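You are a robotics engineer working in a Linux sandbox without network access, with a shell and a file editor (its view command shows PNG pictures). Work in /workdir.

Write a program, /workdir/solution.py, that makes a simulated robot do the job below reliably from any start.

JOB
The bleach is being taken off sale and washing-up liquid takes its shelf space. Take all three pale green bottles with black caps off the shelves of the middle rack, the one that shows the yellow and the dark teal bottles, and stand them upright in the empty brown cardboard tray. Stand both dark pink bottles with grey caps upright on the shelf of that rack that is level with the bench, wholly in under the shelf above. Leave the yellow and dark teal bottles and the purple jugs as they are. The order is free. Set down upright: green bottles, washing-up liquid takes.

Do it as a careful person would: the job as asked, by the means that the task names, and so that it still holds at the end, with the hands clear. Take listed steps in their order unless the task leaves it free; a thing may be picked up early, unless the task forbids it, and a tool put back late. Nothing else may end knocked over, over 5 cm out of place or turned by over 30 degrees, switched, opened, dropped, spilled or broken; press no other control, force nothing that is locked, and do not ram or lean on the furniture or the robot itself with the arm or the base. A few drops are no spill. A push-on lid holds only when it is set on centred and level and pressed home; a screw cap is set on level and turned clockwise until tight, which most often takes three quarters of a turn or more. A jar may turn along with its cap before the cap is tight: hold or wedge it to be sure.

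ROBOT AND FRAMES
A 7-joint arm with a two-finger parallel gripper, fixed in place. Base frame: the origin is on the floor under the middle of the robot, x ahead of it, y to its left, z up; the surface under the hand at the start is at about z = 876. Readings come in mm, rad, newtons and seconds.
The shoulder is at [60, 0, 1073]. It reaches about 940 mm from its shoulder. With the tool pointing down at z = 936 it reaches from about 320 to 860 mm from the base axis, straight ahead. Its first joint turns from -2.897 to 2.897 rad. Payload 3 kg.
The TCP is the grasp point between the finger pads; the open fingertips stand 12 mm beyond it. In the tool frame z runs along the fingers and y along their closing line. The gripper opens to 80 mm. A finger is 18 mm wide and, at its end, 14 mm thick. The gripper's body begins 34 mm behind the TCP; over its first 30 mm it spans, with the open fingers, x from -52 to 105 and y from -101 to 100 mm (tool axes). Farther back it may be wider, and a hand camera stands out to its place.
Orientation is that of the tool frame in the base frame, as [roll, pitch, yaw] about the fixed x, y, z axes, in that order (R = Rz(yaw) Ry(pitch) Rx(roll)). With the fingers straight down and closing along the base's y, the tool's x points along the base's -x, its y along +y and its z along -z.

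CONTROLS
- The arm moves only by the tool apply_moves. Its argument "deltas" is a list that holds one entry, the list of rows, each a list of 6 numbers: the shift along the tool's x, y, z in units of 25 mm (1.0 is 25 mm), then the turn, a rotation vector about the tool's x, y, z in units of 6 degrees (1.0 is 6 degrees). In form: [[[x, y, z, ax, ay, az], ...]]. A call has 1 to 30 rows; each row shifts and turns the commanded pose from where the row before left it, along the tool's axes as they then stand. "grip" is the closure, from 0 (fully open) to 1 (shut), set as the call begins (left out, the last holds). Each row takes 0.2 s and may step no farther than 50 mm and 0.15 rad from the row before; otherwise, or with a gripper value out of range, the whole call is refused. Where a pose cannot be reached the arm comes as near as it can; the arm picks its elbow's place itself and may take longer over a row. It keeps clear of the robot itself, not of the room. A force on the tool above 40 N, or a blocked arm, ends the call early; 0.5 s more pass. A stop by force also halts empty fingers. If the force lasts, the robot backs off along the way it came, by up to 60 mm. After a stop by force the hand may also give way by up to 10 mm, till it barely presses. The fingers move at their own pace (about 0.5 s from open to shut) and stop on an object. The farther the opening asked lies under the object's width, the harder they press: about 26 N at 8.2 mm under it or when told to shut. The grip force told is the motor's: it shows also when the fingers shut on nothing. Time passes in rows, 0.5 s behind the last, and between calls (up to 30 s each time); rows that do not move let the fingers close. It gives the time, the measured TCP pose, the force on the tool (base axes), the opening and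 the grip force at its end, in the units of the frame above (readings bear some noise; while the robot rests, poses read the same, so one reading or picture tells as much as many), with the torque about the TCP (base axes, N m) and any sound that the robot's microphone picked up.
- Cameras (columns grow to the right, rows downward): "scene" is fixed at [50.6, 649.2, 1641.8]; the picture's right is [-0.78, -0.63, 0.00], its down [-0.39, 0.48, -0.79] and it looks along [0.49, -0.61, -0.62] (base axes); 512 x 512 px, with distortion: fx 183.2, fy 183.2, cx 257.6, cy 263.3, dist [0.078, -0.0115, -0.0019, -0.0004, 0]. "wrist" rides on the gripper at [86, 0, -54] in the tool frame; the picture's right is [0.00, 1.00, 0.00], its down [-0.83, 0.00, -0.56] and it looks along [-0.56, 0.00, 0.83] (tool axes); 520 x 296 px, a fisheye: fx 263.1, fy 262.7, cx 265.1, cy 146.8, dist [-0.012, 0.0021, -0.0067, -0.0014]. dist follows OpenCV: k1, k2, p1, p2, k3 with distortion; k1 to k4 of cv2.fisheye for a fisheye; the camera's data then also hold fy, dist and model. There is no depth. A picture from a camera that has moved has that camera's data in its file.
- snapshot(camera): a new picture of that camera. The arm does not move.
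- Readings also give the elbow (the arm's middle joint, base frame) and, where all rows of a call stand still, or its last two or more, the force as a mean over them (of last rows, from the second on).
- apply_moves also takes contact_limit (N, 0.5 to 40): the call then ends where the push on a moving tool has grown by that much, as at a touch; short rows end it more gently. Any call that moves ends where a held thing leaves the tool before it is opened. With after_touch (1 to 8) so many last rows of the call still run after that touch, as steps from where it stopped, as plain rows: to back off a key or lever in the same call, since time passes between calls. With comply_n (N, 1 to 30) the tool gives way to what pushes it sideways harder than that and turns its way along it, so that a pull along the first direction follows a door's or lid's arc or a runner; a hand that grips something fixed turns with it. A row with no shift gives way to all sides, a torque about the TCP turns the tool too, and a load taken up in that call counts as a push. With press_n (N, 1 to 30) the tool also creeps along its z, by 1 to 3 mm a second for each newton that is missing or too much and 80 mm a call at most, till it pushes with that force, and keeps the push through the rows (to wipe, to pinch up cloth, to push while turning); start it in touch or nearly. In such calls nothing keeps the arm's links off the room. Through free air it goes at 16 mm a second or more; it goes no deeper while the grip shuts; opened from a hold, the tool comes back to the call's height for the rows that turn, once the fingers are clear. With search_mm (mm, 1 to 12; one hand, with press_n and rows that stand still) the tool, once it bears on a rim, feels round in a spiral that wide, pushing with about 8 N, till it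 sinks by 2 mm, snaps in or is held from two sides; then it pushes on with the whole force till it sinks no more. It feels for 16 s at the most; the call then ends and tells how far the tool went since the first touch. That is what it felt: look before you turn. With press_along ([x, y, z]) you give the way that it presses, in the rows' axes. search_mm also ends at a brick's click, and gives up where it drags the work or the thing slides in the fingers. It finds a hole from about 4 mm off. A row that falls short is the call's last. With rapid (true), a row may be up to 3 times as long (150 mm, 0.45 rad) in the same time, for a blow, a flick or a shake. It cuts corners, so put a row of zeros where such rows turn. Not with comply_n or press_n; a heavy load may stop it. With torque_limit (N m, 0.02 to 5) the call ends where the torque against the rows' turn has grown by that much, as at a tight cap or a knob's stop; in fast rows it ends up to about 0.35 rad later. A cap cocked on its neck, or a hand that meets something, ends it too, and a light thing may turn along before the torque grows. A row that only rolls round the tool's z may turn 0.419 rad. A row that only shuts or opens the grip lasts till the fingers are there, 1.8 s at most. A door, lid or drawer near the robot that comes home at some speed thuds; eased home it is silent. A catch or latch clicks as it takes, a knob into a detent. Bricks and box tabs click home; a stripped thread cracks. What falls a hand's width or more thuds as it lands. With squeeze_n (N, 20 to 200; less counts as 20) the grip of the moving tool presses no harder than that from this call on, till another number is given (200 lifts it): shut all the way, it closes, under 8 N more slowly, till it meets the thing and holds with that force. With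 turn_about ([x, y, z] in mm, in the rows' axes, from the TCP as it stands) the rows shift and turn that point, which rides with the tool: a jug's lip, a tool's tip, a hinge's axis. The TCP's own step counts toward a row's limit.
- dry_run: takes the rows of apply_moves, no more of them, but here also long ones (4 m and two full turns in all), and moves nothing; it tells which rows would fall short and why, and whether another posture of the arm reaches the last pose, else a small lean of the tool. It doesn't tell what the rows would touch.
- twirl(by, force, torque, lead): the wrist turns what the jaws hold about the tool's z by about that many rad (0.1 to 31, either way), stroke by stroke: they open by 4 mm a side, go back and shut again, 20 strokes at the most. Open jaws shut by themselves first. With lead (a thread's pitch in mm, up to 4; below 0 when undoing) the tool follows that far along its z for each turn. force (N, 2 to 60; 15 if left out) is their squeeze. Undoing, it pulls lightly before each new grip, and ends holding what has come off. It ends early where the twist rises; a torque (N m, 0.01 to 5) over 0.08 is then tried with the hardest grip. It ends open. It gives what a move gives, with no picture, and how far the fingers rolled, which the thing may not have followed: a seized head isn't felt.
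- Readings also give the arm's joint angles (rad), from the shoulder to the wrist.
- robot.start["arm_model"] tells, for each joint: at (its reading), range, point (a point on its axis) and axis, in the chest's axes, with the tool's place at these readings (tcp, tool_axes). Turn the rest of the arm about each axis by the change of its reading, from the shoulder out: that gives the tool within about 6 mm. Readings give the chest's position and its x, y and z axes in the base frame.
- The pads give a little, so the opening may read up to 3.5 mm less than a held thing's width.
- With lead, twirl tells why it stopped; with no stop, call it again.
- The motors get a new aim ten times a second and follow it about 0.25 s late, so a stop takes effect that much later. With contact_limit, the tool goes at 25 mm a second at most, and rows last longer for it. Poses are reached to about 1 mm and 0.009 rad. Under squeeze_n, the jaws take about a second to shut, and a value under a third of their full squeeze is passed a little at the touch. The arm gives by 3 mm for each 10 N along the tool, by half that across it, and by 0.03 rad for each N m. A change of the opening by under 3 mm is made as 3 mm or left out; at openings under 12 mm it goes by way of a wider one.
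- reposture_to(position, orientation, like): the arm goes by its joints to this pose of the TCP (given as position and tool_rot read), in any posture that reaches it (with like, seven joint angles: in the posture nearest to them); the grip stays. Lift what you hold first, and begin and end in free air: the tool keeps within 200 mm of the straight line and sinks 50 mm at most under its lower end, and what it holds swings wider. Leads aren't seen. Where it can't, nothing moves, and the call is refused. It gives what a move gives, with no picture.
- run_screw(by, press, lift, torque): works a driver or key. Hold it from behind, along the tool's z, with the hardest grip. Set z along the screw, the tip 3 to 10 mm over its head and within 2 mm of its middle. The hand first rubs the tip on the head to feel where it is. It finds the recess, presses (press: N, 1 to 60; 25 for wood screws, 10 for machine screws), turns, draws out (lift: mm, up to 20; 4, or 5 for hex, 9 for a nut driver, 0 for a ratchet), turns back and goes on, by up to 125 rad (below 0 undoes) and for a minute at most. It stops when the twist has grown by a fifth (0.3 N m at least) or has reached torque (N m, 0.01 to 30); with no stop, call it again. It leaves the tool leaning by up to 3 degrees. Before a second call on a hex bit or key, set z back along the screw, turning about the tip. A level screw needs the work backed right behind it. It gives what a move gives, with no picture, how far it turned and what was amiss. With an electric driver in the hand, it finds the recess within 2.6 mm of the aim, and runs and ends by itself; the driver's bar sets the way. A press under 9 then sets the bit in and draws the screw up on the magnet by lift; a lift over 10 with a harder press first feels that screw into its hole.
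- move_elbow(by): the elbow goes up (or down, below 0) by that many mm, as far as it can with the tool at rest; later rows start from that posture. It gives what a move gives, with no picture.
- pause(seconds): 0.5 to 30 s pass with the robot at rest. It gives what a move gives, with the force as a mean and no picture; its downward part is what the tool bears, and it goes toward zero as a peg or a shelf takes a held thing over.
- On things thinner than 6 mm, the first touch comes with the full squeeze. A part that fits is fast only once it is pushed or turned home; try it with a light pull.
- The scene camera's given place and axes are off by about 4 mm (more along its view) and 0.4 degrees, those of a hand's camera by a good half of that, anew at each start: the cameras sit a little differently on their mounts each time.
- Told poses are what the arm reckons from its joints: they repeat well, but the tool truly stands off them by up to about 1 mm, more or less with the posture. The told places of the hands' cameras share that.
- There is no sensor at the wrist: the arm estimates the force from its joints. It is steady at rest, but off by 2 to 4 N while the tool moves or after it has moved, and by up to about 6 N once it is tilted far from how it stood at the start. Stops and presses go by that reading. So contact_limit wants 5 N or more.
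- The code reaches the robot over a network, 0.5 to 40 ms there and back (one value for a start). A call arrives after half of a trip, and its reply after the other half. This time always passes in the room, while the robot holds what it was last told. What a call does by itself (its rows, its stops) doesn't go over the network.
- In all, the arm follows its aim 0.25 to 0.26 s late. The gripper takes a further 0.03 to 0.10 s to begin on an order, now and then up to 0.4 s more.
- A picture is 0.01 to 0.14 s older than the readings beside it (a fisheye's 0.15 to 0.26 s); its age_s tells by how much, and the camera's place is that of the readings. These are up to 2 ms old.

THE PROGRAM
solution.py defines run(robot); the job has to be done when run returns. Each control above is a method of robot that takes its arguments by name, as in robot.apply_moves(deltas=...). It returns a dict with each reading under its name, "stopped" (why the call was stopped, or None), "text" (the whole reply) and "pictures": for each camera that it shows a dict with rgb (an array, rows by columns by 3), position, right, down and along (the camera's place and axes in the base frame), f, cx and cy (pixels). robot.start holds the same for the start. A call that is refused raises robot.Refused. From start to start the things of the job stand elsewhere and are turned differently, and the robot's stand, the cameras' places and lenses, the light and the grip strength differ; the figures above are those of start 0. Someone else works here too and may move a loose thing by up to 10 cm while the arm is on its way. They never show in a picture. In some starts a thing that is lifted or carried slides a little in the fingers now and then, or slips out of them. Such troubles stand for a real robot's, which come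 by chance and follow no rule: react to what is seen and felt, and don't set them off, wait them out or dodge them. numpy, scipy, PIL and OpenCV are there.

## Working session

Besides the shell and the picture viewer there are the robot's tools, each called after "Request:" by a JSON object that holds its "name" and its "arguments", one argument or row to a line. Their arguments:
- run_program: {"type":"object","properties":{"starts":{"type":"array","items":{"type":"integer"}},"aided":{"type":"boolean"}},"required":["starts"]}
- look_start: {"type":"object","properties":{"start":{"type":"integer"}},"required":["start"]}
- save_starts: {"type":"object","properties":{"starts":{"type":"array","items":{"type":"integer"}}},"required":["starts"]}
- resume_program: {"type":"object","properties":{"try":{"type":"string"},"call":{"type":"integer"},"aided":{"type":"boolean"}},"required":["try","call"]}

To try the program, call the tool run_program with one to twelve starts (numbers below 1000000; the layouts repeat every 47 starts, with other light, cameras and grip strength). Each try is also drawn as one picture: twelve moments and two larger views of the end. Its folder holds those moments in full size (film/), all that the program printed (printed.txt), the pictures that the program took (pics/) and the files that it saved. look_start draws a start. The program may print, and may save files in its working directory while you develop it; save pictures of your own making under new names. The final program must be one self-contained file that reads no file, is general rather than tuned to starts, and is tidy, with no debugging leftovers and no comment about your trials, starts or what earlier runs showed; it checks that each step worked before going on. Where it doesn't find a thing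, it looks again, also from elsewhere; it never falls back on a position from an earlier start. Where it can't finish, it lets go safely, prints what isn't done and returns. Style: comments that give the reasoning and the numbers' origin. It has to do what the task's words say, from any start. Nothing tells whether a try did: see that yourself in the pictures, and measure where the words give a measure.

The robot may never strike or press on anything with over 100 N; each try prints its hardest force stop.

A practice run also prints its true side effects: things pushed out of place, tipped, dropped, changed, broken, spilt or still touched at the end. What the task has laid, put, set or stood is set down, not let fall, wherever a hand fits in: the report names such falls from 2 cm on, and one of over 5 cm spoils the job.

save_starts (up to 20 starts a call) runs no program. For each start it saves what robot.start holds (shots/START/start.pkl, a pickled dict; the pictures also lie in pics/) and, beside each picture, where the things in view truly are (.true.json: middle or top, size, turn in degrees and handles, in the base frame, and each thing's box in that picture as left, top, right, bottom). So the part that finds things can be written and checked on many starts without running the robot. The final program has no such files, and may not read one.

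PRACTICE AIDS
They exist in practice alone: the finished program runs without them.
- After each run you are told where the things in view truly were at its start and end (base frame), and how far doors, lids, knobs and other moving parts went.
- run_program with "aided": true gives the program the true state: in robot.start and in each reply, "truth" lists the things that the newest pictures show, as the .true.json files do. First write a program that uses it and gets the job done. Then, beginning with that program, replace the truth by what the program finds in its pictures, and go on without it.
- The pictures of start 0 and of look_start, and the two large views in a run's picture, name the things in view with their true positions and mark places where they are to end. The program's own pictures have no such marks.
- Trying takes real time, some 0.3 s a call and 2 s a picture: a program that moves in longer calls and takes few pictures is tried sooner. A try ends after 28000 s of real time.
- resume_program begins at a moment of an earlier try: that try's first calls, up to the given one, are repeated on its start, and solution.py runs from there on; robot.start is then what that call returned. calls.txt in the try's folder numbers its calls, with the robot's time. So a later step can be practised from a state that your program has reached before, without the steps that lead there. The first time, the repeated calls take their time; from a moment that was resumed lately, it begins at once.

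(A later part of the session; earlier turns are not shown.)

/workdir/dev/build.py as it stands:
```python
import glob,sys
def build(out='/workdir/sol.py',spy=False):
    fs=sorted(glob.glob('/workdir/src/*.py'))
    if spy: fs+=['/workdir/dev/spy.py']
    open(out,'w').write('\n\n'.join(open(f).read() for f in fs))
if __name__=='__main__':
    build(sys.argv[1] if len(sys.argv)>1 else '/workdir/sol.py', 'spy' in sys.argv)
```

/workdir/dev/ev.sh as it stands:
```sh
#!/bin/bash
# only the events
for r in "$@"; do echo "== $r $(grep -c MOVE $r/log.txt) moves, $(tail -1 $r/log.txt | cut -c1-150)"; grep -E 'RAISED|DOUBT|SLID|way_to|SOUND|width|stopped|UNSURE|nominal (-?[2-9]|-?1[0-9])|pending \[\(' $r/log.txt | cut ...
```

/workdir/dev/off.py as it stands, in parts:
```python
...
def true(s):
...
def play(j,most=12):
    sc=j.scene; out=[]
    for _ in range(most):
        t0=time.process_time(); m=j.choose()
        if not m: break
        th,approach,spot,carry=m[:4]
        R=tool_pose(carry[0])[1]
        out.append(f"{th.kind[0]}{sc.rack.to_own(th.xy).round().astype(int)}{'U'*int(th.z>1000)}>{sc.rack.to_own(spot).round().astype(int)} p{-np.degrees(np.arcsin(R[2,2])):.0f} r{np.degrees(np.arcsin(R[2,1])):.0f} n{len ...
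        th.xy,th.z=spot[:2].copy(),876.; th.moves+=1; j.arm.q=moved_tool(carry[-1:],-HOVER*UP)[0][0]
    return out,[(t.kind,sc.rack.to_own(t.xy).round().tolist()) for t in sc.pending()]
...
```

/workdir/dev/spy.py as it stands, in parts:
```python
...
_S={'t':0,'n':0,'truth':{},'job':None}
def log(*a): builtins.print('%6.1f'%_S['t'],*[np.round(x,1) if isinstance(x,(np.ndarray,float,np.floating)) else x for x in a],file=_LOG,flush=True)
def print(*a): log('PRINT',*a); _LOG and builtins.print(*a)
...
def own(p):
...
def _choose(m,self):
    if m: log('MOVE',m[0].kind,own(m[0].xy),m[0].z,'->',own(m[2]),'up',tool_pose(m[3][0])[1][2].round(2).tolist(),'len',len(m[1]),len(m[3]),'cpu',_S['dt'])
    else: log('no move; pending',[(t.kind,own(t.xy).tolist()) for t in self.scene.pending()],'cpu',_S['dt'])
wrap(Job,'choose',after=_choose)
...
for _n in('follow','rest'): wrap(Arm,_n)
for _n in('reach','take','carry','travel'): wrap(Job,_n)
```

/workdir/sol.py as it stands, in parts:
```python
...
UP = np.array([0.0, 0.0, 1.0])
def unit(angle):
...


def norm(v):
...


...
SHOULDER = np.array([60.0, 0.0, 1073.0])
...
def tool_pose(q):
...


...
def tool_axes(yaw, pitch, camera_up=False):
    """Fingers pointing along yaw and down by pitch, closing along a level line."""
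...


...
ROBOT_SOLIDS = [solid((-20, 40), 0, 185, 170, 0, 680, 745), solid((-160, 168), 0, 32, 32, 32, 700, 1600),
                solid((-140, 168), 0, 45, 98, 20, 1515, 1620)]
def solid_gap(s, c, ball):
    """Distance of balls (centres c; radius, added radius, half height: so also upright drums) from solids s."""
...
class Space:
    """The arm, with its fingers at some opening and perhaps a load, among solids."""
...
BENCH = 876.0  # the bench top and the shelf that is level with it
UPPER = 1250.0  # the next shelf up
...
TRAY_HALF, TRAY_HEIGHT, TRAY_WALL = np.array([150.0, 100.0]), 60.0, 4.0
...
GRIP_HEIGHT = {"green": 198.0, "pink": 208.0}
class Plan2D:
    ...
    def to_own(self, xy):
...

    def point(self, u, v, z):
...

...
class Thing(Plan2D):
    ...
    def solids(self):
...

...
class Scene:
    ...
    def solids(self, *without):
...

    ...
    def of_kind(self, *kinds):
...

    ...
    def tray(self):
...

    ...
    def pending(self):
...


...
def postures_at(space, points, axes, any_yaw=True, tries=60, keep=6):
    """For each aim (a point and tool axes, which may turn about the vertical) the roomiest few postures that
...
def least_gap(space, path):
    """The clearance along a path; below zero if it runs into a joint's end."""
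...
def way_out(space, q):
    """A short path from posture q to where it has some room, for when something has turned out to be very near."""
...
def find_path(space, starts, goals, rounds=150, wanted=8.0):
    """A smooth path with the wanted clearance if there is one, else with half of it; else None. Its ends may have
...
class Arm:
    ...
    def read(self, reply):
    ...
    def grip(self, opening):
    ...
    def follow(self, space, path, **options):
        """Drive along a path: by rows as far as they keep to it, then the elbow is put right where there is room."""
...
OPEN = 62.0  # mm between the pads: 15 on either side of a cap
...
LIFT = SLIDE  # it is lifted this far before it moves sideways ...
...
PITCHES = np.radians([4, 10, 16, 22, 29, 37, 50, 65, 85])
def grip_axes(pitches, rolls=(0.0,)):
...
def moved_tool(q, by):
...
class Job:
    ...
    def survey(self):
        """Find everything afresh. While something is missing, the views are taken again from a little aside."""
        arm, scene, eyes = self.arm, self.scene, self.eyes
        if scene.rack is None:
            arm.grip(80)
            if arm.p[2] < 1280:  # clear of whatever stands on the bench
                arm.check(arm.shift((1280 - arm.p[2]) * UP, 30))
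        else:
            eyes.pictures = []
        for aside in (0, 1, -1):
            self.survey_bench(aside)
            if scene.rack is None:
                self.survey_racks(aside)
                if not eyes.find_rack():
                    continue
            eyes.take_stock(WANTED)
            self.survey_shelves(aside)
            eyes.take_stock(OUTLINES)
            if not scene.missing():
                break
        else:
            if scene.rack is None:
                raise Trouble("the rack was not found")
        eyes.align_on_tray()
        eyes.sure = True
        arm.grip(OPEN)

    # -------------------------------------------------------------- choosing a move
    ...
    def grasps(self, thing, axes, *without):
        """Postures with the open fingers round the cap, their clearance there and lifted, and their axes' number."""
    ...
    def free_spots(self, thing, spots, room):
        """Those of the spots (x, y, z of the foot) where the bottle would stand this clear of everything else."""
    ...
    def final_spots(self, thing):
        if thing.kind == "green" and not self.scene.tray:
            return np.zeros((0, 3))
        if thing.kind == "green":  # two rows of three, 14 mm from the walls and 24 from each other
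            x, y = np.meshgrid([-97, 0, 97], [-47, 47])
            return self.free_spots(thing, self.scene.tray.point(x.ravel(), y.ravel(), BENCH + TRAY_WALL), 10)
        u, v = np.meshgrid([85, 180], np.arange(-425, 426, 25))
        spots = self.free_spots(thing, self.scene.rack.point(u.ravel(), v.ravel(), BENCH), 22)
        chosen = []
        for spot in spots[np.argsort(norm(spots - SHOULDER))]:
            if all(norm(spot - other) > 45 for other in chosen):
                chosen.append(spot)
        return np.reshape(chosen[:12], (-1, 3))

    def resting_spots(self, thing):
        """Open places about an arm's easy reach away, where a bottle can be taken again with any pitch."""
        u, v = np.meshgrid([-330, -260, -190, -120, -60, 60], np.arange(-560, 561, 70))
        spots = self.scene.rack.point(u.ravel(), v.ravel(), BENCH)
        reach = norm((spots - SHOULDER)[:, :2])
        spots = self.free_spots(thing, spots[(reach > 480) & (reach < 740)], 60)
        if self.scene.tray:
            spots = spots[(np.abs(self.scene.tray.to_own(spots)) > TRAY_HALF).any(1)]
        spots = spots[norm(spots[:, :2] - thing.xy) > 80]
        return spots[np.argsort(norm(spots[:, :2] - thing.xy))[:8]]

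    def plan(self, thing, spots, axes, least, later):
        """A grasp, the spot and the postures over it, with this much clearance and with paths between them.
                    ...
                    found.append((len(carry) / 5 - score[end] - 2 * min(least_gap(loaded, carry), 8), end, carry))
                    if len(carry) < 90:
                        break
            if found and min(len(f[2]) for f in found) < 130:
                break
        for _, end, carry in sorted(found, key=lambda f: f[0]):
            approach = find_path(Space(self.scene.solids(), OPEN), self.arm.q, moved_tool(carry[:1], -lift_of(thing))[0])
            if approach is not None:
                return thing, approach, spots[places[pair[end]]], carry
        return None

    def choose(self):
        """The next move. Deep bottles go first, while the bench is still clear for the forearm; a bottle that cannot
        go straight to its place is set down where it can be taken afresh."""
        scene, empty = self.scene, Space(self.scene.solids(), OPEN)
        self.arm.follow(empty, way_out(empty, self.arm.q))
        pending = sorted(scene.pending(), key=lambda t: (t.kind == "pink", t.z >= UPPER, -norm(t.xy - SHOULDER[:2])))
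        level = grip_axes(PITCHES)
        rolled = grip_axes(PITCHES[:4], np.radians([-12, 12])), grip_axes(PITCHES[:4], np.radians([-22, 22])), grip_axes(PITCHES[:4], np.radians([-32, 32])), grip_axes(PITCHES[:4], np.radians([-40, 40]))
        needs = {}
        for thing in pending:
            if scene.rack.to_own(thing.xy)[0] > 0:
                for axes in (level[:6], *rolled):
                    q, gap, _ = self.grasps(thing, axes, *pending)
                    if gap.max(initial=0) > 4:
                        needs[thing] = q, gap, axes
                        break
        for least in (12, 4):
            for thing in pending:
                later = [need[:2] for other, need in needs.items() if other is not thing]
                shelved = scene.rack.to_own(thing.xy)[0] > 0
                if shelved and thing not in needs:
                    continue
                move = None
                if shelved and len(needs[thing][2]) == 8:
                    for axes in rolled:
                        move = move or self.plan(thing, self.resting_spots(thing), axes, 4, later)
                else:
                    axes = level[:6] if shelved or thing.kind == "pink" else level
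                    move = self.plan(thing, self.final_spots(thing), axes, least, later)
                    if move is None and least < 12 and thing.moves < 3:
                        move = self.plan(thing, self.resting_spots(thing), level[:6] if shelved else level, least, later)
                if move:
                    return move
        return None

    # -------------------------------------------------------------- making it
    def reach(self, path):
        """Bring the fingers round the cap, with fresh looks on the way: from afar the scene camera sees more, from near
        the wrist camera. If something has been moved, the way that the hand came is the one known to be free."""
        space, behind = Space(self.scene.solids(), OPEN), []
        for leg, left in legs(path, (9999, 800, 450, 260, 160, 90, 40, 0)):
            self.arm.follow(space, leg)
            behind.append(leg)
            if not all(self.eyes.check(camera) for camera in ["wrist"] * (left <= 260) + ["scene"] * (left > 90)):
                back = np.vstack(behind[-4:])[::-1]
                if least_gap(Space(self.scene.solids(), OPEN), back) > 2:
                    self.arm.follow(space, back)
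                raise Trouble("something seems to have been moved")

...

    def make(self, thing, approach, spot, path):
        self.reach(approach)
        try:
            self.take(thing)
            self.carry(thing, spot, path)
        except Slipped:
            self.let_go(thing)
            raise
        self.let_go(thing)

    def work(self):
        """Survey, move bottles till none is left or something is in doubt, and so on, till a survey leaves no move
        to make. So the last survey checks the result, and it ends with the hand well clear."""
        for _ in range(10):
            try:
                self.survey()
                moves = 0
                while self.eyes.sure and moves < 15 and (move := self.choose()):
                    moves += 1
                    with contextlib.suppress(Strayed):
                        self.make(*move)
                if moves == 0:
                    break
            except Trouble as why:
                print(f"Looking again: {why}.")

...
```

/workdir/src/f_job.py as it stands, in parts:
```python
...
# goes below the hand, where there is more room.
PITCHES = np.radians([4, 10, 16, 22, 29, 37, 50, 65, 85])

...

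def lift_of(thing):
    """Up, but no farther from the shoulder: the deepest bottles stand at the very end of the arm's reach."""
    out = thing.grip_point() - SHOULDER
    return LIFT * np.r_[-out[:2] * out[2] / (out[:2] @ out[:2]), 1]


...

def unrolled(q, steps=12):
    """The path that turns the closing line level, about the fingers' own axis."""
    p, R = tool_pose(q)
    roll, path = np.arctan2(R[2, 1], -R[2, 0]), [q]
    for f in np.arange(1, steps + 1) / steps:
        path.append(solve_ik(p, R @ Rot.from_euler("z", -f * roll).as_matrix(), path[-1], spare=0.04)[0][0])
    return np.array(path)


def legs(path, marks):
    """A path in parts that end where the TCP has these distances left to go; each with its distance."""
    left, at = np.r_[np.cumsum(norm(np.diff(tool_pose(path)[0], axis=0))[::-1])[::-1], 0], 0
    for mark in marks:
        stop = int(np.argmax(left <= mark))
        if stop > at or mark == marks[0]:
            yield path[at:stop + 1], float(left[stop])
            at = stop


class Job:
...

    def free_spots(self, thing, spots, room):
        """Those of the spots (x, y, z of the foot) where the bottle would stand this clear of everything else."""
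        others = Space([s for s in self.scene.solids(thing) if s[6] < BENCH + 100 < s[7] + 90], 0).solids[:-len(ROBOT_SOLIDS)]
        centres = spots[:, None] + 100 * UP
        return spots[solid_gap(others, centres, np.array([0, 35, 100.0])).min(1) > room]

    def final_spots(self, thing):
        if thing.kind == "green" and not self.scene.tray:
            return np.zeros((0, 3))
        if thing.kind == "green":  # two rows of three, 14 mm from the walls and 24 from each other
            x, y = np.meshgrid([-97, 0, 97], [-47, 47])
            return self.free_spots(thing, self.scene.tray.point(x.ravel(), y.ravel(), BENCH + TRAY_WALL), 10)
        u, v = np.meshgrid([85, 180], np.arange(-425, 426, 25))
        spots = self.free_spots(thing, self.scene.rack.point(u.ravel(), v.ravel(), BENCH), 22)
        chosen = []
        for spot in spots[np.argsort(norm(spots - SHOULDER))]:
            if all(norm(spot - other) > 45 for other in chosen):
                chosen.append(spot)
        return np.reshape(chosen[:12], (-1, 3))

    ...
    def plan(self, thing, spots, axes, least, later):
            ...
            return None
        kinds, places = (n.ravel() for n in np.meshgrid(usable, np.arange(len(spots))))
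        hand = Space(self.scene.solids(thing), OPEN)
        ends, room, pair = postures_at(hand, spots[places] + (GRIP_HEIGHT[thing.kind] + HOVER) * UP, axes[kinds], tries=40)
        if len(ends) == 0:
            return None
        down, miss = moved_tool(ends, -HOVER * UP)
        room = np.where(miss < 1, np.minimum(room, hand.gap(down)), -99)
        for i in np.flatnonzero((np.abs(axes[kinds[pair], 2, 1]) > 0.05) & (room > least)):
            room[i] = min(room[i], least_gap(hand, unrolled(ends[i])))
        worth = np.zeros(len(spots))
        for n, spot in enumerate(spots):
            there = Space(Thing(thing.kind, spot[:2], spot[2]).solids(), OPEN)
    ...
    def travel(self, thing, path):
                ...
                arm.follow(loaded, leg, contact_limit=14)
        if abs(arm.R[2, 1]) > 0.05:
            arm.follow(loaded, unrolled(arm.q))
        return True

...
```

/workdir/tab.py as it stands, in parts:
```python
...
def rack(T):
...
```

```bash
cd /workdir && cat > dev/t37.py <<'E'
from off import *
def pushes(j,thing,H=111):
    sc=j.scene; foot=np.r_[thing.xy,thing.z]
    th,length=(x.ravel() for x in np.meshgrid(sc.rack.yaw+np.radians(np.arange(-120,121,10)),[50,75,100]))
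    way=np.c_[unit(th).T,0*th]; ends=foot+length[:,None]*way
    others=Space([s for s in sc.solids(thing) if s[6]<thing.z+100<s[7]+90],0).solids[:-len(ROBOT_SOLIDS)]
    free=np.min([solid_gap(others,(foot+f*length[:,None]*way)[:,None]+100*UP,np.array([0,35,100.])).min(1) for f in(.5,1)],0)>10
    th,length,way,ends=(x[free] for x in(th,length,way,ends))
    ax=grip_axes(PITCHES[[0,2,3]])
    q,gap,aim=postures_at(Space(sc.solids(*sc.pending()),OPEN),np.repeat(ends+205*UP,3,0),np.tile(ax,(len(ends),1,1)),tries=40)
    G=np.array([gap[aim//3==k].max(initial=-99) for k in range(len(ends))])
    S=[(*s[:7],s[7]-15) if s[7]==thing.z else s for s in sc.solids(thing)]
    sp=Space(S,80)
    for k in np.flatnonzero(G>6):
        d,side=(x.ravel() for x in np.meshgrid(np.radians(np.arange(-90,91,7.5)),[-1,1])); yaw=th[k]-d
        axes=tool_axes(yaw,0.)@Rot.from_euler('z',side[:,None]*np.pi/2).as_matrix()
        pts=ends[k]-35*way[k]+H*UP-12*axes[:,:,2]-9*np.sign(d.round(3))[:,None]*np.cross(UP,axes[:,:,2])
        q,gap,aim=postures_at(sp,pts,axes,any_yaw=False,tries=24,keep=3)
        m=gap>-3; q,gap,aim=q[m],gap[m],aim[m]
        if not len(q): continue
        for _ in range(8):
            q,miss=moved_tool(q,-(length[k]+12)/8*way[k]); gap=np.where(miss<1,np.minimum(gap,sp.gap(q)),-99)
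        if gap.max()>-3: print('  th %.0f len %d grasp %.0f'%(np.degrees(th[k]-sc.rack.yaw),length[k],G[k]),sc.rack.to_own(ends[k]).round(),*['[yaw %.0f side %d gap %.0f]'%(np.degrees(yaw[a]-sc.rack.yaw),side[a],gap[aim==a].max()) for a in list(dict.fromkeys(aim[np.argsort(-gap)]))[:3] if gap[aim==a].max()>-3])
for a in sys.argv[1:]:
    s,u,v=map(int,a.split(',')); j=true(s); sc=j.scene; t=min(sc.of_kind('green'),key=lambda t:norm(sc.rack.to_own(t.xy)-[u,v])+t.z)
    print('layout',s,sc.rack.to_own(t.xy),sc.rack.to_own(SHOULDER),[sc.rack.to_own(t.xy) for t in sc.of_kind('green')]); t0=time.time()
    sc.things=[x for x in sc.things if x is t or x.kind!='green']
    pushes(j,t); print(time.time()-t0)
E
cd dev; export OMP_NUM_THREADS=1; (python3 t37.py 19,190,-180 17,180,-180 17,180,180 > /tmp/o1 2>&1 & python3 t37.py 30,190,-214 36,200,-160 12,228,-255 > /tmp/o2 2>&1; wait); cat /tmp/o1 /tmp/o2 | cut -c1-150
```

```text
layout 19 [ 188.9 -180.3] [-625.  -107.5] [array([ 188.9, -180.3]), array([177.6, -20.5]), array([ 116. , -224.9])]
  th 100 len 50 grasp 8 [ 180. -131.] [yaw 62 side -1 gap 5]
  th 60 len 75 grasp 15 [ 226. -115.] [yaw 68 side -1 gap 2] [yaw 52 side -1 gap 0]
  th 70 len 75 grasp 16 [ 215. -110.] [yaw 70 side -1 gap 10] [yaw 62 side -1 gap 4] [yaw 55 side -1 gap -3]
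  th 80 len 75 grasp 18 [ 202. -106.] [yaw 65 side -1 gap 12] [yaw 58 side -1 gap -0]
  th 90 len 75 grasp 15 [ 189. -105.] [yaw 60 side -1 gap -1]
  th 60 len 100 grasp 19 [239. -94.] [yaw 68 side -1 gap 2]
  th 70 len 100 grasp 18 [223. -86.] [yaw 70 side -1 gap 10] [yaw 62 side -1 gap 4]
  th 80 len 100 grasp 18 [206. -82.] [yaw 65 side -1 gap 8]
33.488173961639404
layout 17 [ 180. -179.] [-658.  -15.] [array([ 180., -179.]), array([182., 183.]), array([ 111., -221.])]
19.299553155899048
layout 17 [182. 183.] [-658.  -15.] [array([ 180., -179.]), array([182., 183.]), array([ 111., -221.])]
16.439374446868896
layout 30 [ 189.6 -213.5] [-525.3 -171.8] [array([ 238.4, -468.8]), array([ 189.6, -213.5]), array([ 173.3, -136.5])]
  th -80 len 50 grasp 12 [ 198. -263.] [yaw -95 side 1 gap 12] [yaw -103 side 1 gap 10] [yaw -80 side 1 gap 3]
  th -70 len 50 grasp 18 [ 207. -261.] [yaw -100 side 1 gap 12] [yaw -92 side 1 gap 4]
  th -60 len 50 grasp 22 [ 215. -257.] [yaw -105 side 1 gap 10] [yaw -97 side 1 gap 4]
  th -50 len 50 grasp 26 [ 222. -252.] [yaw -102 side 1 gap 4]
  th -20 len 50 grasp 31 [ 237. -231.] [yaw 70 side -1 gap -3]
  th -10 len 50 grasp 31 [ 239. -222.] [yaw 80 side 1 gap 6] [yaw 72 side -1 gap 5] [yaw 80 side -1 gap 2]
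  th 0 len 50 grasp 32 [ 240. -214.] [yaw 90 side 1 gap 5] [yaw 90 side -1 gap 5] [yaw 82 side 1 gap 4]
  th 10 len 50 grasp 31 [ 239. -205.] [yaw 85 side 1 gap -1] [yaw 85 side -1 gap -1] [yaw 92 side 1 gap -3]
  th 110 len 50 grasp 10 [ 172. -167.] [yaw 58 side -1 gap -3]
  th 120 len 50 grasp 7 [ 165. -170.] [yaw 52 side -1 gap 2]
  th -90 len 75 grasp 11 [ 190. -289.] [yaw -90 side 1 gap 17] [yaw -97 side 1 gap 14] [yaw -83 side 1 gap 3]
  th -80 len 75 grasp 18 [ 203. -287.] [yaw -95 side 1 gap 12] [yaw -103 side 1 gap 10] [yaw -88 side 1 gap 3]
  th -70 len 75 grasp 23 [ 215. -284.] [yaw -100 side 1 gap 12] [yaw -92 side 1 gap 4]
  th -60 len 75 grasp 25 [ 227. -278.] [yaw -97 side 1 gap 5]
  th -50 len 75 grasp 26 [ 238. -271.] [yaw -102 side 1 gap 4]
  th -10 len 75 grasp 24 [ 263. -227.] [yaw 72 side -1 gap 5] [yaw 80 side 1 gap 4] [yaw 80 side -1 gap 2]
  th 0 len 75 grasp 27 [ 265. -214.] [yaw 82 side 1 gap 6] [yaw 90 side 1 gap 5] [yaw 90 side -1 gap 5]
  th 10 len 75 grasp 30 [ 263. -201.] [yaw 85 side 1 gap -1] [yaw 85 side -1 gap -1]
  th -120 len 100 grasp 20 [ 140. -300.] [yaw -90 side 1 gap -0]
  th -110 len 100 grasp 18 [ 155. -308.] [yaw -95 side 1 gap 4]
  th -100 len 100 grasp 17 [ 172. -312.] [yaw -100 side 1 gap 10] [yaw -92 side 1 gap -2]
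  th -90 len 100 grasp 18 [ 190. -314.] [yaw -97 side 1 gap 8]
  th -80 len 100 grasp 26 [ 207. -312.] [yaw -103 side 1 gap 10] [yaw -95 side 1 gap 5]
  th -70 len 100 grasp 25 [ 224. -308.] [yaw -100 side 1 gap 12] [yaw -92 side 1 gap 4]
  th -60 len 100 grasp 21 [ 240. -300.] [yaw -97 side 1 gap 5]
  th -20 len 100 grasp 24 [ 284. -248.] [yaw 70 side -1 gap -3]
  th -10 len 100 grasp 22 [ 288. -231.] [yaw 72 side -1 gap 5] [yaw 80 side 1 gap -0] [yaw 80 side -1 gap -0]
  th 0 len 100 grasp 27 [ 290. -214.] [yaw 82 side 1 gap 3] [yaw 82 side -1 gap -1] [yaw 75 side 1 gap -2]
  th 10 len 100 grasp 20 [ 288. -196.] [yaw 85 side 1 gap -1] [yaw 85 side -1 gap -1]
50.66531276702881
layout 36 [ 202.3 -161.2] [-575.5 -222. ] [array([ 298.5, -278.6]), array([ 202.3, -161.2]), array([182.5,  -8.5])]
  th 20 len 50 grasp 24 [ 249. -144.] [yaw 88 side -1 gap 3]
  th 30 len 50 grasp 21 [ 246. -136.] [yaw 90 side -1 gap 15] [yaw 83 side -1 gap 4]
  th 40 len 50 grasp 19 [ 241. -129.] [yaw 85 side -1 gap 16] [yaw 78 side -1 gap 5]
  th 50 len 50 grasp 18 [ 234. -123.] [yaw 88 side -1 gap 22] [yaw 80 side -1 gap 15] [yaw 72 side -1 gap 5]
  th 60 len 50 grasp 18 [ 227. -118.] [yaw 82 side -1 gap 20] [yaw 90 side -1 gap 17] [yaw 75 side -1 gap 13]
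  th 70 len 50 grasp 18 [ 219. -114.] [yaw 77 side -1 gap 20] [yaw 63 side -1 gap 18] [yaw 85 side -1 gap 15]
  th 80 len 50 grasp 18 [ 211. -112.] [yaw 72 side -1 gap 21] [yaw 65 side -1 gap 18] [yaw 80 side -1 gap 16]
  th 90 len 50 grasp 17 [ 202. -111.] [yaw 68 side -1 gap 22] [yaw 75 side -1 gap 17] [yaw 60 side -1 gap 13]
  th 100 len 50 grasp 15 [ 194. -112.] [yaw 70 side -1 gap 23] [yaw 63 side -1 gap 13] [yaw 85 side -1 gap 10]
  th 110 len 50 grasp 14 [ 185. -114.] [yaw 72 side -1 gap 23] [yaw 80 side -1 gap 16] [yaw 65 side -1 gap 14]
  th 120 len 50 grasp 14 [ 177. -118.] [yaw 75 side -1 gap 23] [yaw 67 side -1 gap 15] [yaw 60 side -1 gap 6]
  th -60 len 75 grasp 17 [ 240. -226.] [yaw -52 side 1 gap -1]
  th 30 len 75 grasp 40 [ 267. -124.] [yaw 83 side -1 gap 4]
  th 40 len 75 grasp 37 [ 260. -113.] [yaw 85 side -1 gap 16] [yaw 78 side -1 gap 5]
  th 50 len 75 grasp 30 [ 251. -104.] [yaw 88 side -1 gap 18] [yaw 80 side -1 gap 15] [yaw 72 side -1 gap 5]
  th 60 len 75 grasp 21 [240. -96.] [yaw 82 side -1 gap 20] [yaw 90 side -1 gap 16] [yaw 75 side -1 gap 13]
  th 70 len 75 grasp 18 [228. -91.] [yaw 77 side -1 gap 20] [yaw 85 side -1 gap 15] [yaw 63 side -1 gap 8]
  th 80 len 75 grasp 18 [215. -87.] [yaw 72 side -1 gap 21] [yaw 80 side -1 gap 15] [yaw 65 side -1 gap 13]
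  th 90 len 75 grasp 18 [202. -86.] [yaw 68 side -1 gap 19] [yaw 75 side -1 gap 17] [yaw 83 side -1 gap 12]
  th 100 len 75 grasp 18 [189. -87.] [yaw 78 side -1 gap 16] [yaw 70 side -1 gap 15] [yaw 63 side -1 gap 3]
  th 110 len 75 grasp 18 [177. -91.] [yaw 80 side -1 gap 16] [yaw 65 side -1 gap 3]
  th 120 len 75 grasp 12 [165. -96.] [yaw 75 side -1 gap 10] [yaw 67 side -1 gap -0]
  th 40 len 100 grasp 39 [279. -97.] [yaw 78 side -1 gap 6]
  th 50 len 100 grasp 36 [267. -85.] [yaw 80 side -1 gap 15] [yaw 72 side -1 gap 5]
  th 60 len 100 grasp 31 [252. -75.] [yaw 82 side -1 gap 16] [yaw 75 side -1 gap 13]
  th 70 len 100 grasp 25 [237. -67.] [yaw 85 side -1 gap 15] [yaw 77 side -1 gap 14]
  th 80 len 100 grasp 18 [220. -63.] [yaw 80 side -1 gap 15] [yaw 88 side -1 gap 12] [yaw 72 side -1 gap 4]
  th 90 len 100 grasp 18 [202. -61.] [yaw 83 side -1 gap 12] [yaw 75 side -1 gap 9]
  th 100 len 100 grasp 18 [185. -63.] [yaw 78 side -1 gap 14]
  th 110 len 100 grasp 18 [168. -67.] [yaw 80 side -1 gap 11] [yaw 72 side -1 gap 1]
44.11025667190552
layout 12 [ 225. -254.] [-508. -215.] [array([ 225., -254.]), array([278., -60.]), array([152.,  70.])]
  th -120 len 50 grasp 18 [ 200. -297.] [yaw -90 side -1 gap 9] [yaw -90 side 1 gap 9]
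  th -110 len 50 grasp 22 [ 208. -301.] [yaw -88 side -1 gap 2] [yaw -88 side 1 gap 2]
  th -100 len 50 grasp 24 [ 216. -303.] [yaw -92 side 1 gap 6] [yaw -92 side -1 gap 6]
  th -90 len 50 grasp 25 [ 225. -304.] [yaw -98 side 1 gap 11] [yaw -90 side 1 gap 7] [yaw -98 side -1 gap -0]
  th -80 len 50 grasp 25 [ 234. -303.] [yaw -95 side 1 gap 14]
  th -70 len 50 grasp 26 [ 242. -301.] [yaw -100 side 1 gap 20] [yaw -92 side 1 gap 8]
  th -60 len 50 grasp 29 [ 250. -297.] [yaw -97 side 1 gap 15] [yaw -90 side 1 gap 2]
  th -50 len 50 grasp 29 [ 257. -292.] [yaw -95 side 1 gap 14]
  th -40 len 50 grasp 27 [ 263. -286.] [yaw -100 side 1 gap 20] [yaw -92 side 1 gap 6] [yaw 50 side -1 gap 4]
  th -30 len 50 grasp 24 [ 268. -279.] [yaw -97 side 1 gap 17] [yaw -90 side 1 gap 4] [yaw 52 side -1 gap 0]
  th -20 len 50 grasp 21 [ 272. -271.] [yaw -95 side 1 gap 11] [yaw 48 side -1 gap 4] [yaw -88 side 1 gap 1]
  th -10 len 50 grasp 18 [ 274. -263.] [yaw -92 side 1 gap 7] [yaw -85 side 1 gap -3]
  th 0 len 50 grasp 23 [ 275. -254.] [yaw -90 side 1 gap 4]
  th 10 len 50 grasp 21 [ 274. -245.] [yaw 25 side -1 gap -1]
  th 20 len 50 grasp 18 [ 272. -237.] [yaw 12 side -1 gap 14] [yaw 20 side -1 gap 1]
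  th 30 len 50 grasp 21 [ 268. -229.] [yaw 15 side -1 gap 2] [yaw 7 side -1 gap 2]
  th 40 len 50 grasp 25 [ 263. -222.] [yaw 10 side -1 gap 5]
  th -70 len 75 grasp 26 [ 251. -324.] [yaw -100 side 1 gap 3]
  th -60 len 75 grasp 24 [ 262. -319.] [yaw -97 side 1 gap 5]
  th -40 len 75 grasp 24 [ 282. -302.] [yaw 50 side -1 gap 4]
  th -30 len 75 grasp 18 [ 290. -292.] [yaw 45 side -1 gap 4] [yaw 52 side -1 gap 0]
  th -20 len 75 grasp 18 [ 295. -280.] [yaw -95 side 1 gap 9] [yaw 48 side -1 gap 4]
  th -10 len 75 grasp 18 [ 299. -267.] [yaw -92 side 1 gap 7] [yaw -85 side 1 gap -3]
  th 0 len 75 grasp 19 [ 300. -254.] [yaw -90 side 1 gap 4]
  th 20 len 75 grasp 18 [ 295. -228.] [yaw 12 side -1 gap 8]
  th -40 len 100 grasp 18 [ 302. -318.] [yaw 42 side -1 gap -1]
  th -30 len 100 grasp 18 [ 312. -304.] [yaw 45 side -1 gap 4]
  th -20 len 100 grasp 18 [ 319. -288.] [yaw 48 side -1 gap 4]
  th 0 len 100 grasp 18 [ 325. -254.] [yaw 45 side -1 gap 5]
  th 20 len 100 grasp 21 [ 319. -220.] [yaw 12 side -1 gap 3]
44.29637336730957
```

```bash
cd /workdir && python3 - <<'E'
def sub(f,a,b,n=1):
    s=open(f).read(); assert s.count(a)==n,(f,a,s.count(a)); open(f,'w').write(s.replace(a,b))
def between(f,a,b,new):
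    s=open(f).read(); i=s.index(a); k=s.index(b,i); open(f,'w').write(s[:i]+new+s[k:])
f='src/f_job.py'
between(f,'PITCHES = ','def lift_of','''ANY_PITCH = tool_axes(0.0, np.radians([4, 10, 16, 22, 29, 37, 50, 65, 85]))
LOW_PITCH = ANY_PITCH[:6]
# A push is made with the hand on edge, where it is slim, and 8 mm over the shelf. The lower finger then meets the
# bottle about 60 mm up, low enough to slide it and not tip it.
PUSH_HEIGHT = 110.0


''')
between(f,'def unrolled','def legs','')
between(f,'    def free_spots','    def final_spots','''    def room_at(self, thing, spots):
        """How clear of everything else the bottle would stand at these spots (x, y, z of its foot)."""
        others = Space(self.scene.solids(thing), 0).solids
        return solid_gap(others, spots[..., None, :] + 120 * UP, np.array([0, 35, 80.0])).min(-1)

''')
sub(f,'''        for i in np.flatnonzero((np.abs(axes[kinds[pair], 2, 1]) > 0.05) & (room > least)):
            room[i] = min(room[i], least_gap(hand, unrolled(ends[i])))
''','')
sub(f,'''        if abs(arm.R[2, 1]) > 0.05:
            arm.follow(loaded, unrolled(arm.q))
''','')
E
grep -n "free_spots" src/*.py
```

```text
src/f_job.py:134:            return self.free_spots(thing, self.scene.tray.point(x.ravel(), y.ravel(), BENCH + TRAY_WALL), 10)
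src/f_job.py:136:        spots = self.free_spots(thing, self.scene.rack.point(u.ravel(), v.ravel(), BENCH), 22)
src/f_job.py:148:        spots = self.free_spots(thing, spots[(reach > 480) & (reach < 740)], 60)
```

```bash
cd /workdir && python3 - <<'E'
def sub(f,a,b,n=1):
    s=open(f).read(); assert s.count(a)==n,(f,a,s.count(a)); open(f,'w').write(s.replace(a,b))
def between(f,a,b,new):
    s=open(f).read(); i=s.index(a); k=s.index(b,i); open(f,'w').write(s[:i]+new+s[k:])
f='src/f_job.py'
between(f,'    def room_at','    def final_spots','''    def is_free(self, thing, spots, room):
        """Whether the bottle would stand this clear of everything else at these spots (x, y, z of its foot)."""
        z = spots[..., 2].max(initial=BENCH)
        beside = Space([s for s in self.scene.solids(thing) if s[6] < z + 100 and s[7] > z + 10], 0).solids
        return solid_gap(beside, spots[..., None, :] + 100 * UP, np.array([0, 35, 100.0])).min(-1) > room

''')
sub(f,'''            return self.free_spots(thing, self.scene.tray.point(x.ravel(), y.ravel(), BENCH + TRAY_WALL), 10)
''','''            spots = self.scene.tray.point(x, y, BENCH + TRAY_WALL)
            return spots[self.is_free(thing, spots, 10)]
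''')
sub(f,'''        u, v = np.meshgrid([85, 180], np.arange(-425, 426, 25))
        spots = self.free_spots(thing, self.scene.rack.point(u.ravel(), v.ravel(), BENCH), 22)
        chosen = []
''','''        spots = self.scene.rack.point(*np.meshgrid([85, 180], np.arange(-425, 426, 25)), BENCH)
        spots, chosen = spots[self.is_free(thing, spots, 22)], []
''')
sub(f,'''        spots = self.scene.rack.point(u.ravel(), v.ravel(), BENCH)
        reach = norm((spots - SHOULDER)[:, :2])
        spots = self.free_spots(thing, spots[(reach > 480) & (reach < 740)], 60)
''','''        spots = self.scene.rack.point(u, v, BENCH)
        reach = norm((spots - SHOULDER)[..., :2])
        spots = spots[(reach > 480) & (reach < 740) & self.is_free(thing, spots, 60)]
''')
sub(f,'''                return thing, approach, spots[places[pair[end]]], carry
        return None
''','''                return functools.partial(self.move, thing, approach, spots[places[pair[end]]], carry)
        return None

    def plan_push(self, thing):
        """For a bottle so close behind other goods that the hand cannot get round its cap: a short, straight push to
        where it can, with the approach to it."""
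        scene, foot = self.scene, np.r_[thing.xy, thing.z]
        heading, length = np.meshgrid(scene.rack.yaw + np.radians(np.arange(-130, 131, 10)), [55, 80])
        way = tool_axes(heading, 0.0)[..., 2]
        ends = foot + length[..., None] * way
        caps = np.repeat(ends.reshape(-1, 3), 2, 0) + (GRIP_HEIGHT[thing.kind] + LIFT / 2) * UP
        _, gap, aim = postures_at(Space(scene.solids(*scene.pending()), OPEN), caps,
                                  np.tile(LOW_PITCH[[0, 2]], (length.size, 1, 1)), tries=30)
        room = np.zeros(length.size)
        np.maximum.at(room, aim // 2, np.minimum(gap, 18))
        room = ndimage.uniform_filter1d(room.reshape(length.shape), 3)  # a pushed bottle wanders off a little
        good = (room > 8) & self.is_free(thing, ends, 10) & self.is_free(thing, (foot + ends) / 2, 10)
        if not good.any():
            return None
        # The fingers may point up to 32 degrees off the push; then a corner of their 18 mm wide tips makes it.
        which, slant, side = np.indices((good.sum(), 9, 2)).reshape(3, -1)
        heading, length, way, ends, room = (x[good][which] for x in (heading, length, way, ends, room))
        slant = np.radians(8) * (slant - 4)
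        axes = tool_axes(heading - slant, 0.0) @ Rot.from_rotvec(np.pi * (side[:, None] - 0.5) * UP).as_matrix()
        corner = 12 * axes[..., 2] + 9 * np.sign(slant)[:, None] * np.cross(UP, axes[..., 2])
        # The shelf that the hand skims counts as 7 mm lower, or it would hide the differences between the strokes.
        skimming = Space([(*s[:7], s[7] - 7 * (s[7] == thing.z)) for s in scene.solids(thing)], 80)
        q, gap, aim = postures_at(skimming, ends - 35 * way - corner + PUSH_HEIGHT * UP, axes, False, tries=24, keep=3)
        if not (gap > 3).any():
            return None
        strokes, gap, aim = [q[gap > 3]], gap[gap > 3], aim[gap > 3]
        for _ in range(10):  # back from the stroke's end to 15 mm short of the bottle
            q, miss = moved_tool(strokes[0], -(length[aim, None] + 15) / 10 * way[aim])
            strokes, gap = [q] + strokes, np.where(miss < 1, np.minimum(gap, skimming.gap(q)), -99)
        score = np.minimum(gap, 15) + room[aim] / 2 - length[aim] / 50 - 2 * np.abs(slant[aim])
        best = [i for i in np.argsort(-score) if gap[i] > 3]
        for stroke in np.stack(strokes, 1)[best[:6]]:
            if least_gap(Space(scene.solids(thing), 80), stroke) > 3:
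                approach = find_path(Space(scene.solids(), 80), self.arm.q, stroke[0])
                if approach is not None:
                    return functools.partial(self.push, thing, approach, stroke)
        return None
''')
between(f,'    def choose','    # -------------------------------------------------------------- making it','''    def choose(self):
        """The next move, as a function that makes it. Deep bottles go first, while the bench is still clear for the
        forearm; a bottle that cannot go straight to its place is set down where it can be taken afresh."""
        scene, empty = self.scene, Space(self.scene.solids(), OPEN)
        self.arm.follow(empty, way_out(empty, self.arm.q))
        pending = sorted(scene.pending(), key=lambda t: (t.kind == "pink", t.z >= UPPER, -norm(t.xy - SHOULDER[:2])))
        shelved = {t: self.grasps(t, LOW_PITCH, *pending)[:2] for t in pending if scene.rack.to_own(t.xy)[0] > 0}
        room = {thing: gap.max(initial=0) for thing, (_, gap) in shelved.items()}
        turns = [(least, thing) for least in (12, 4) for thing in pending if room.get(thing, 99) > 4]
        for thing in shelved:
            if room[thing] < 7:
                if move := self.plan_push(thing):
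                    return move
                turns.sort(key=lambda turn: turn[1].kind == "pink")  # they might come to stand in a later push's way
        for least, thing in turns:
            later = [grasps for other, grasps in shelved.items() if other is not thing and room[other] > 4]
            axes = LOW_PITCH if thing in shelved else ANY_PITCH
            move = self.plan(thing, self.final_spots(thing), LOW_PITCH if thing.kind == "pink" else axes, least, later)
            if move is None and least < 12 and thing.moves < 3:
                move = self.plan(thing, self.resting_spots(thing), axes, least, later)
            if move:
                return move
        return None

''')
sub(f,'''    def reach(self, path):
        """Bring the fingers round the cap, with fresh looks on the way: from afar the scene camera sees more, from near
        the wrist camera. If something has been moved, the way that the hand came is the one known to be free."""
        space, behind = Space(self.scene.solids(), OPEN), []
''','''    def reach(self, path, opening):
        """Bring the fingers to a bottle, with fresh looks on the way: from afar the scene camera sees more, from near
        the wrist camera. If something has been moved, the way that the hand came is the one known to be free."""
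        self.arm.grip(opening)
        space, behind = Space(self.scene.solids(), opening), []
''')
sub(f,'if least_gap(Space(self.scene.solids(), OPEN), back) > 2:','if least_gap(Space(self.scene.solids(), opening), back) > 2:')
sub(f,'''    def make(self, thing, approach, spot, path):
        self.reach(approach)
''','''    def push(self, thing, approach, stroke):
        """Push and draw back; the next survey tells how it went."""
        self.reach(approach, 80)
        arm, space = self.arm, Space(self.scene.solids(thing), 80)
        start, self.eyes.sure = arm.p, False
        with contextlib.suppress(Trouble):
            arm.follow(space, stroke, contact_limit=14)
        thing.xy = thing.xy + (arm.p - start)[:2]
        arm.follow(space, np.vstack([arm.q, stroke[norm(tool_pose(stroke)[0] - arm.p).argmin()::-1]]))

    def move(self, thing, approach, spot, path):
        self.reach(approach, OPEN)
''')
sub(f,'self.make(*move)','move()')
sub(f,'''        eyes.sure = True
        arm.grip(OPEN)
''','''        eyes.sure = True
''')
f='dev/spy.py'
between(f,"    if m: log('MOVE'","    else: log('no move","""    if m and m.func.__name__=='push': m=m.args; log('PUSH',own(m[0].xy),'stroke',*own(tool_pose(m[2][[0,-1]])[0]),'yaw',np.degrees(np.arctan2(*tool_pose(m[2][0])[1][1::-1,2])-self.scene.rack.yaw),'len',len(m[1]),'cpu',_S['dt'])
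    elif m: m=m.args; log('MOVE',m[0].kind,own(m[0].xy),m[0].z,'->',own(m[2]),'up',tool_pose(m[3][0])[1][2].round(2).tolist(),'len',len(m[1]),len(m[3]),'cpu',_S['dt'])
""")
sub(f,"'carry','travel')","'carry','travel','push')")
sub('dev/ev.sh','RAISED|','PUSH|RAISED|')
f='dev/off.py'
sub(f,'''        th,approach,spot,carry=m[:4]
''','''        if m.func.__name__=='push':
            th,approach,st=m.args; p,R=tool_pose(st); d=(p[-1]-p[0])[:2]; d*=1-15/norm(d)
            out.append(f"PUSH {sc.rack.to_own(th.xy).round().astype(int)}>{sc.rack.to_own(th.xy+d).round().astype(int)} yaw{np.degrees(np.arctan2(R[0,1,2],R[0,0,2])-sc.rack.yaw):.0f} n{len(approach)} g{least_gap(Space([(*s[:7],s[7]-7*(s[7]==th.z)) for s in sc.solids(th)],80),st):.0f} {time.process_time()-t0:.0f}s;")
            th.xy=th.xy+d; j.arm.q=q0; continue
        th,approach,spot,carry=m.args
''')
sub(f,'sc=j.scene; out=[]','sc=j.scene; out=[]; q0=j.arm.q')
sub(f," r{np.degrees(np.arcsin(R[2,1])):.0f}","")
E
python3 dev/build.py sol.py; cd dev; export OMP_NUM_THREADS=1; (timeout 570 python3 off.py 022_start66 19 30 > /tmp/o1 2>&1 & timeout 570 python3 off.py 36 12 15 > /tmp/o2 2>&1; wait); cat /tmp/o1 /tmp/o2
```

```text
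022_start66 PUSH [ 191 -181]>[ 205 -103] yaw64 n154 g11 15s; g[178 -22]>[-219  137] p16 n104 g14 20s; g[ 117 -226]U>[-197   46] p16 n94 g14 15s; p[-174 -369]>[  85 -300] p4 n40 g15 32s; g[ 205 -103]>[-292   23] p16 n232 g9 37s; p[-141  290]>[85 50] p22 n39 g15 3s;  
19 PUSH [ 189 -180]>[ 203 -102] yaw64 n228 g10 11s; g[178 -21]>[-124  162] p16 n99 g8 11s; g[ 203 -102]>[-102   70] p10 n279 g13 11s; g[ 116 -225]U>[-196   47] p16 n112 g14 5s; p[-139  291]>[ 85 -50] p22 n50 g5 7s; p[-172 -368]>[  85 -300] p4 n44 g15 4s;  
30 PUSH [ 190 -214]>[ 203 -292] yaw-96 n153 g14 20s; g[ 238 -469]>[-254   30] p10 n118 g13 5s; g[ 173 -136]U>[-359  115] p16 n86 g14 20s; p[ -42 -472]>[85 50] p22 n71 g10 22s; g[ 203 -292]>[-335  -77] p4 n111 g14 8s; p[-177  257]>[  85 -300] p4 n69 g13 4s;  
36 g[ 298 -279]>[-254  145] p4 n210 g7 35s; PUSH [ 202 -161]>[ 221 -110] yaw70 n198 g14 17s; g[ 221 -110]>[-342  113] p10 n142 g12 9s; g[183  -8]U>[-188  -38] p4 n85 g14 4s; p[-168  434]>[85 50] p22 n35 g9 4s; p[-207 -497]>[  85 -300] p4 n60 g15 4s;  
12 g[278 -60]>[-72  22] p10 n57 g5 8s; g[152  70]U>[-286   -8] p4 n131 g14 29s; p[-308  328]>[  85 -300] p4 n107 g12 25s; g[ 225 -254]>[-153  -32] p10 n312 g8 24s; p[-288 -456]>[85  0] p22 n101 g15 6s;  
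15 PUSH [ 232 -164]>[ 267 -122] yaw58 n150 g9 9s; g[203   8]>[-314 -221] p10 n68 g9 6s; g[ 267 -122]>[-306 -124] p10 n115 g8 12s; g[  55 -170]U>[-212 -132] p29 n71 g14 2s; p[ -96 -516]>[85 50] p22 n69 g15 4s; p[-264  323]>[  85 -300] p4 n61 g15 3s;  
```

```bash
cd /workdir && python3 dev/build.py solution.py spy
```

```text
(no output)
```

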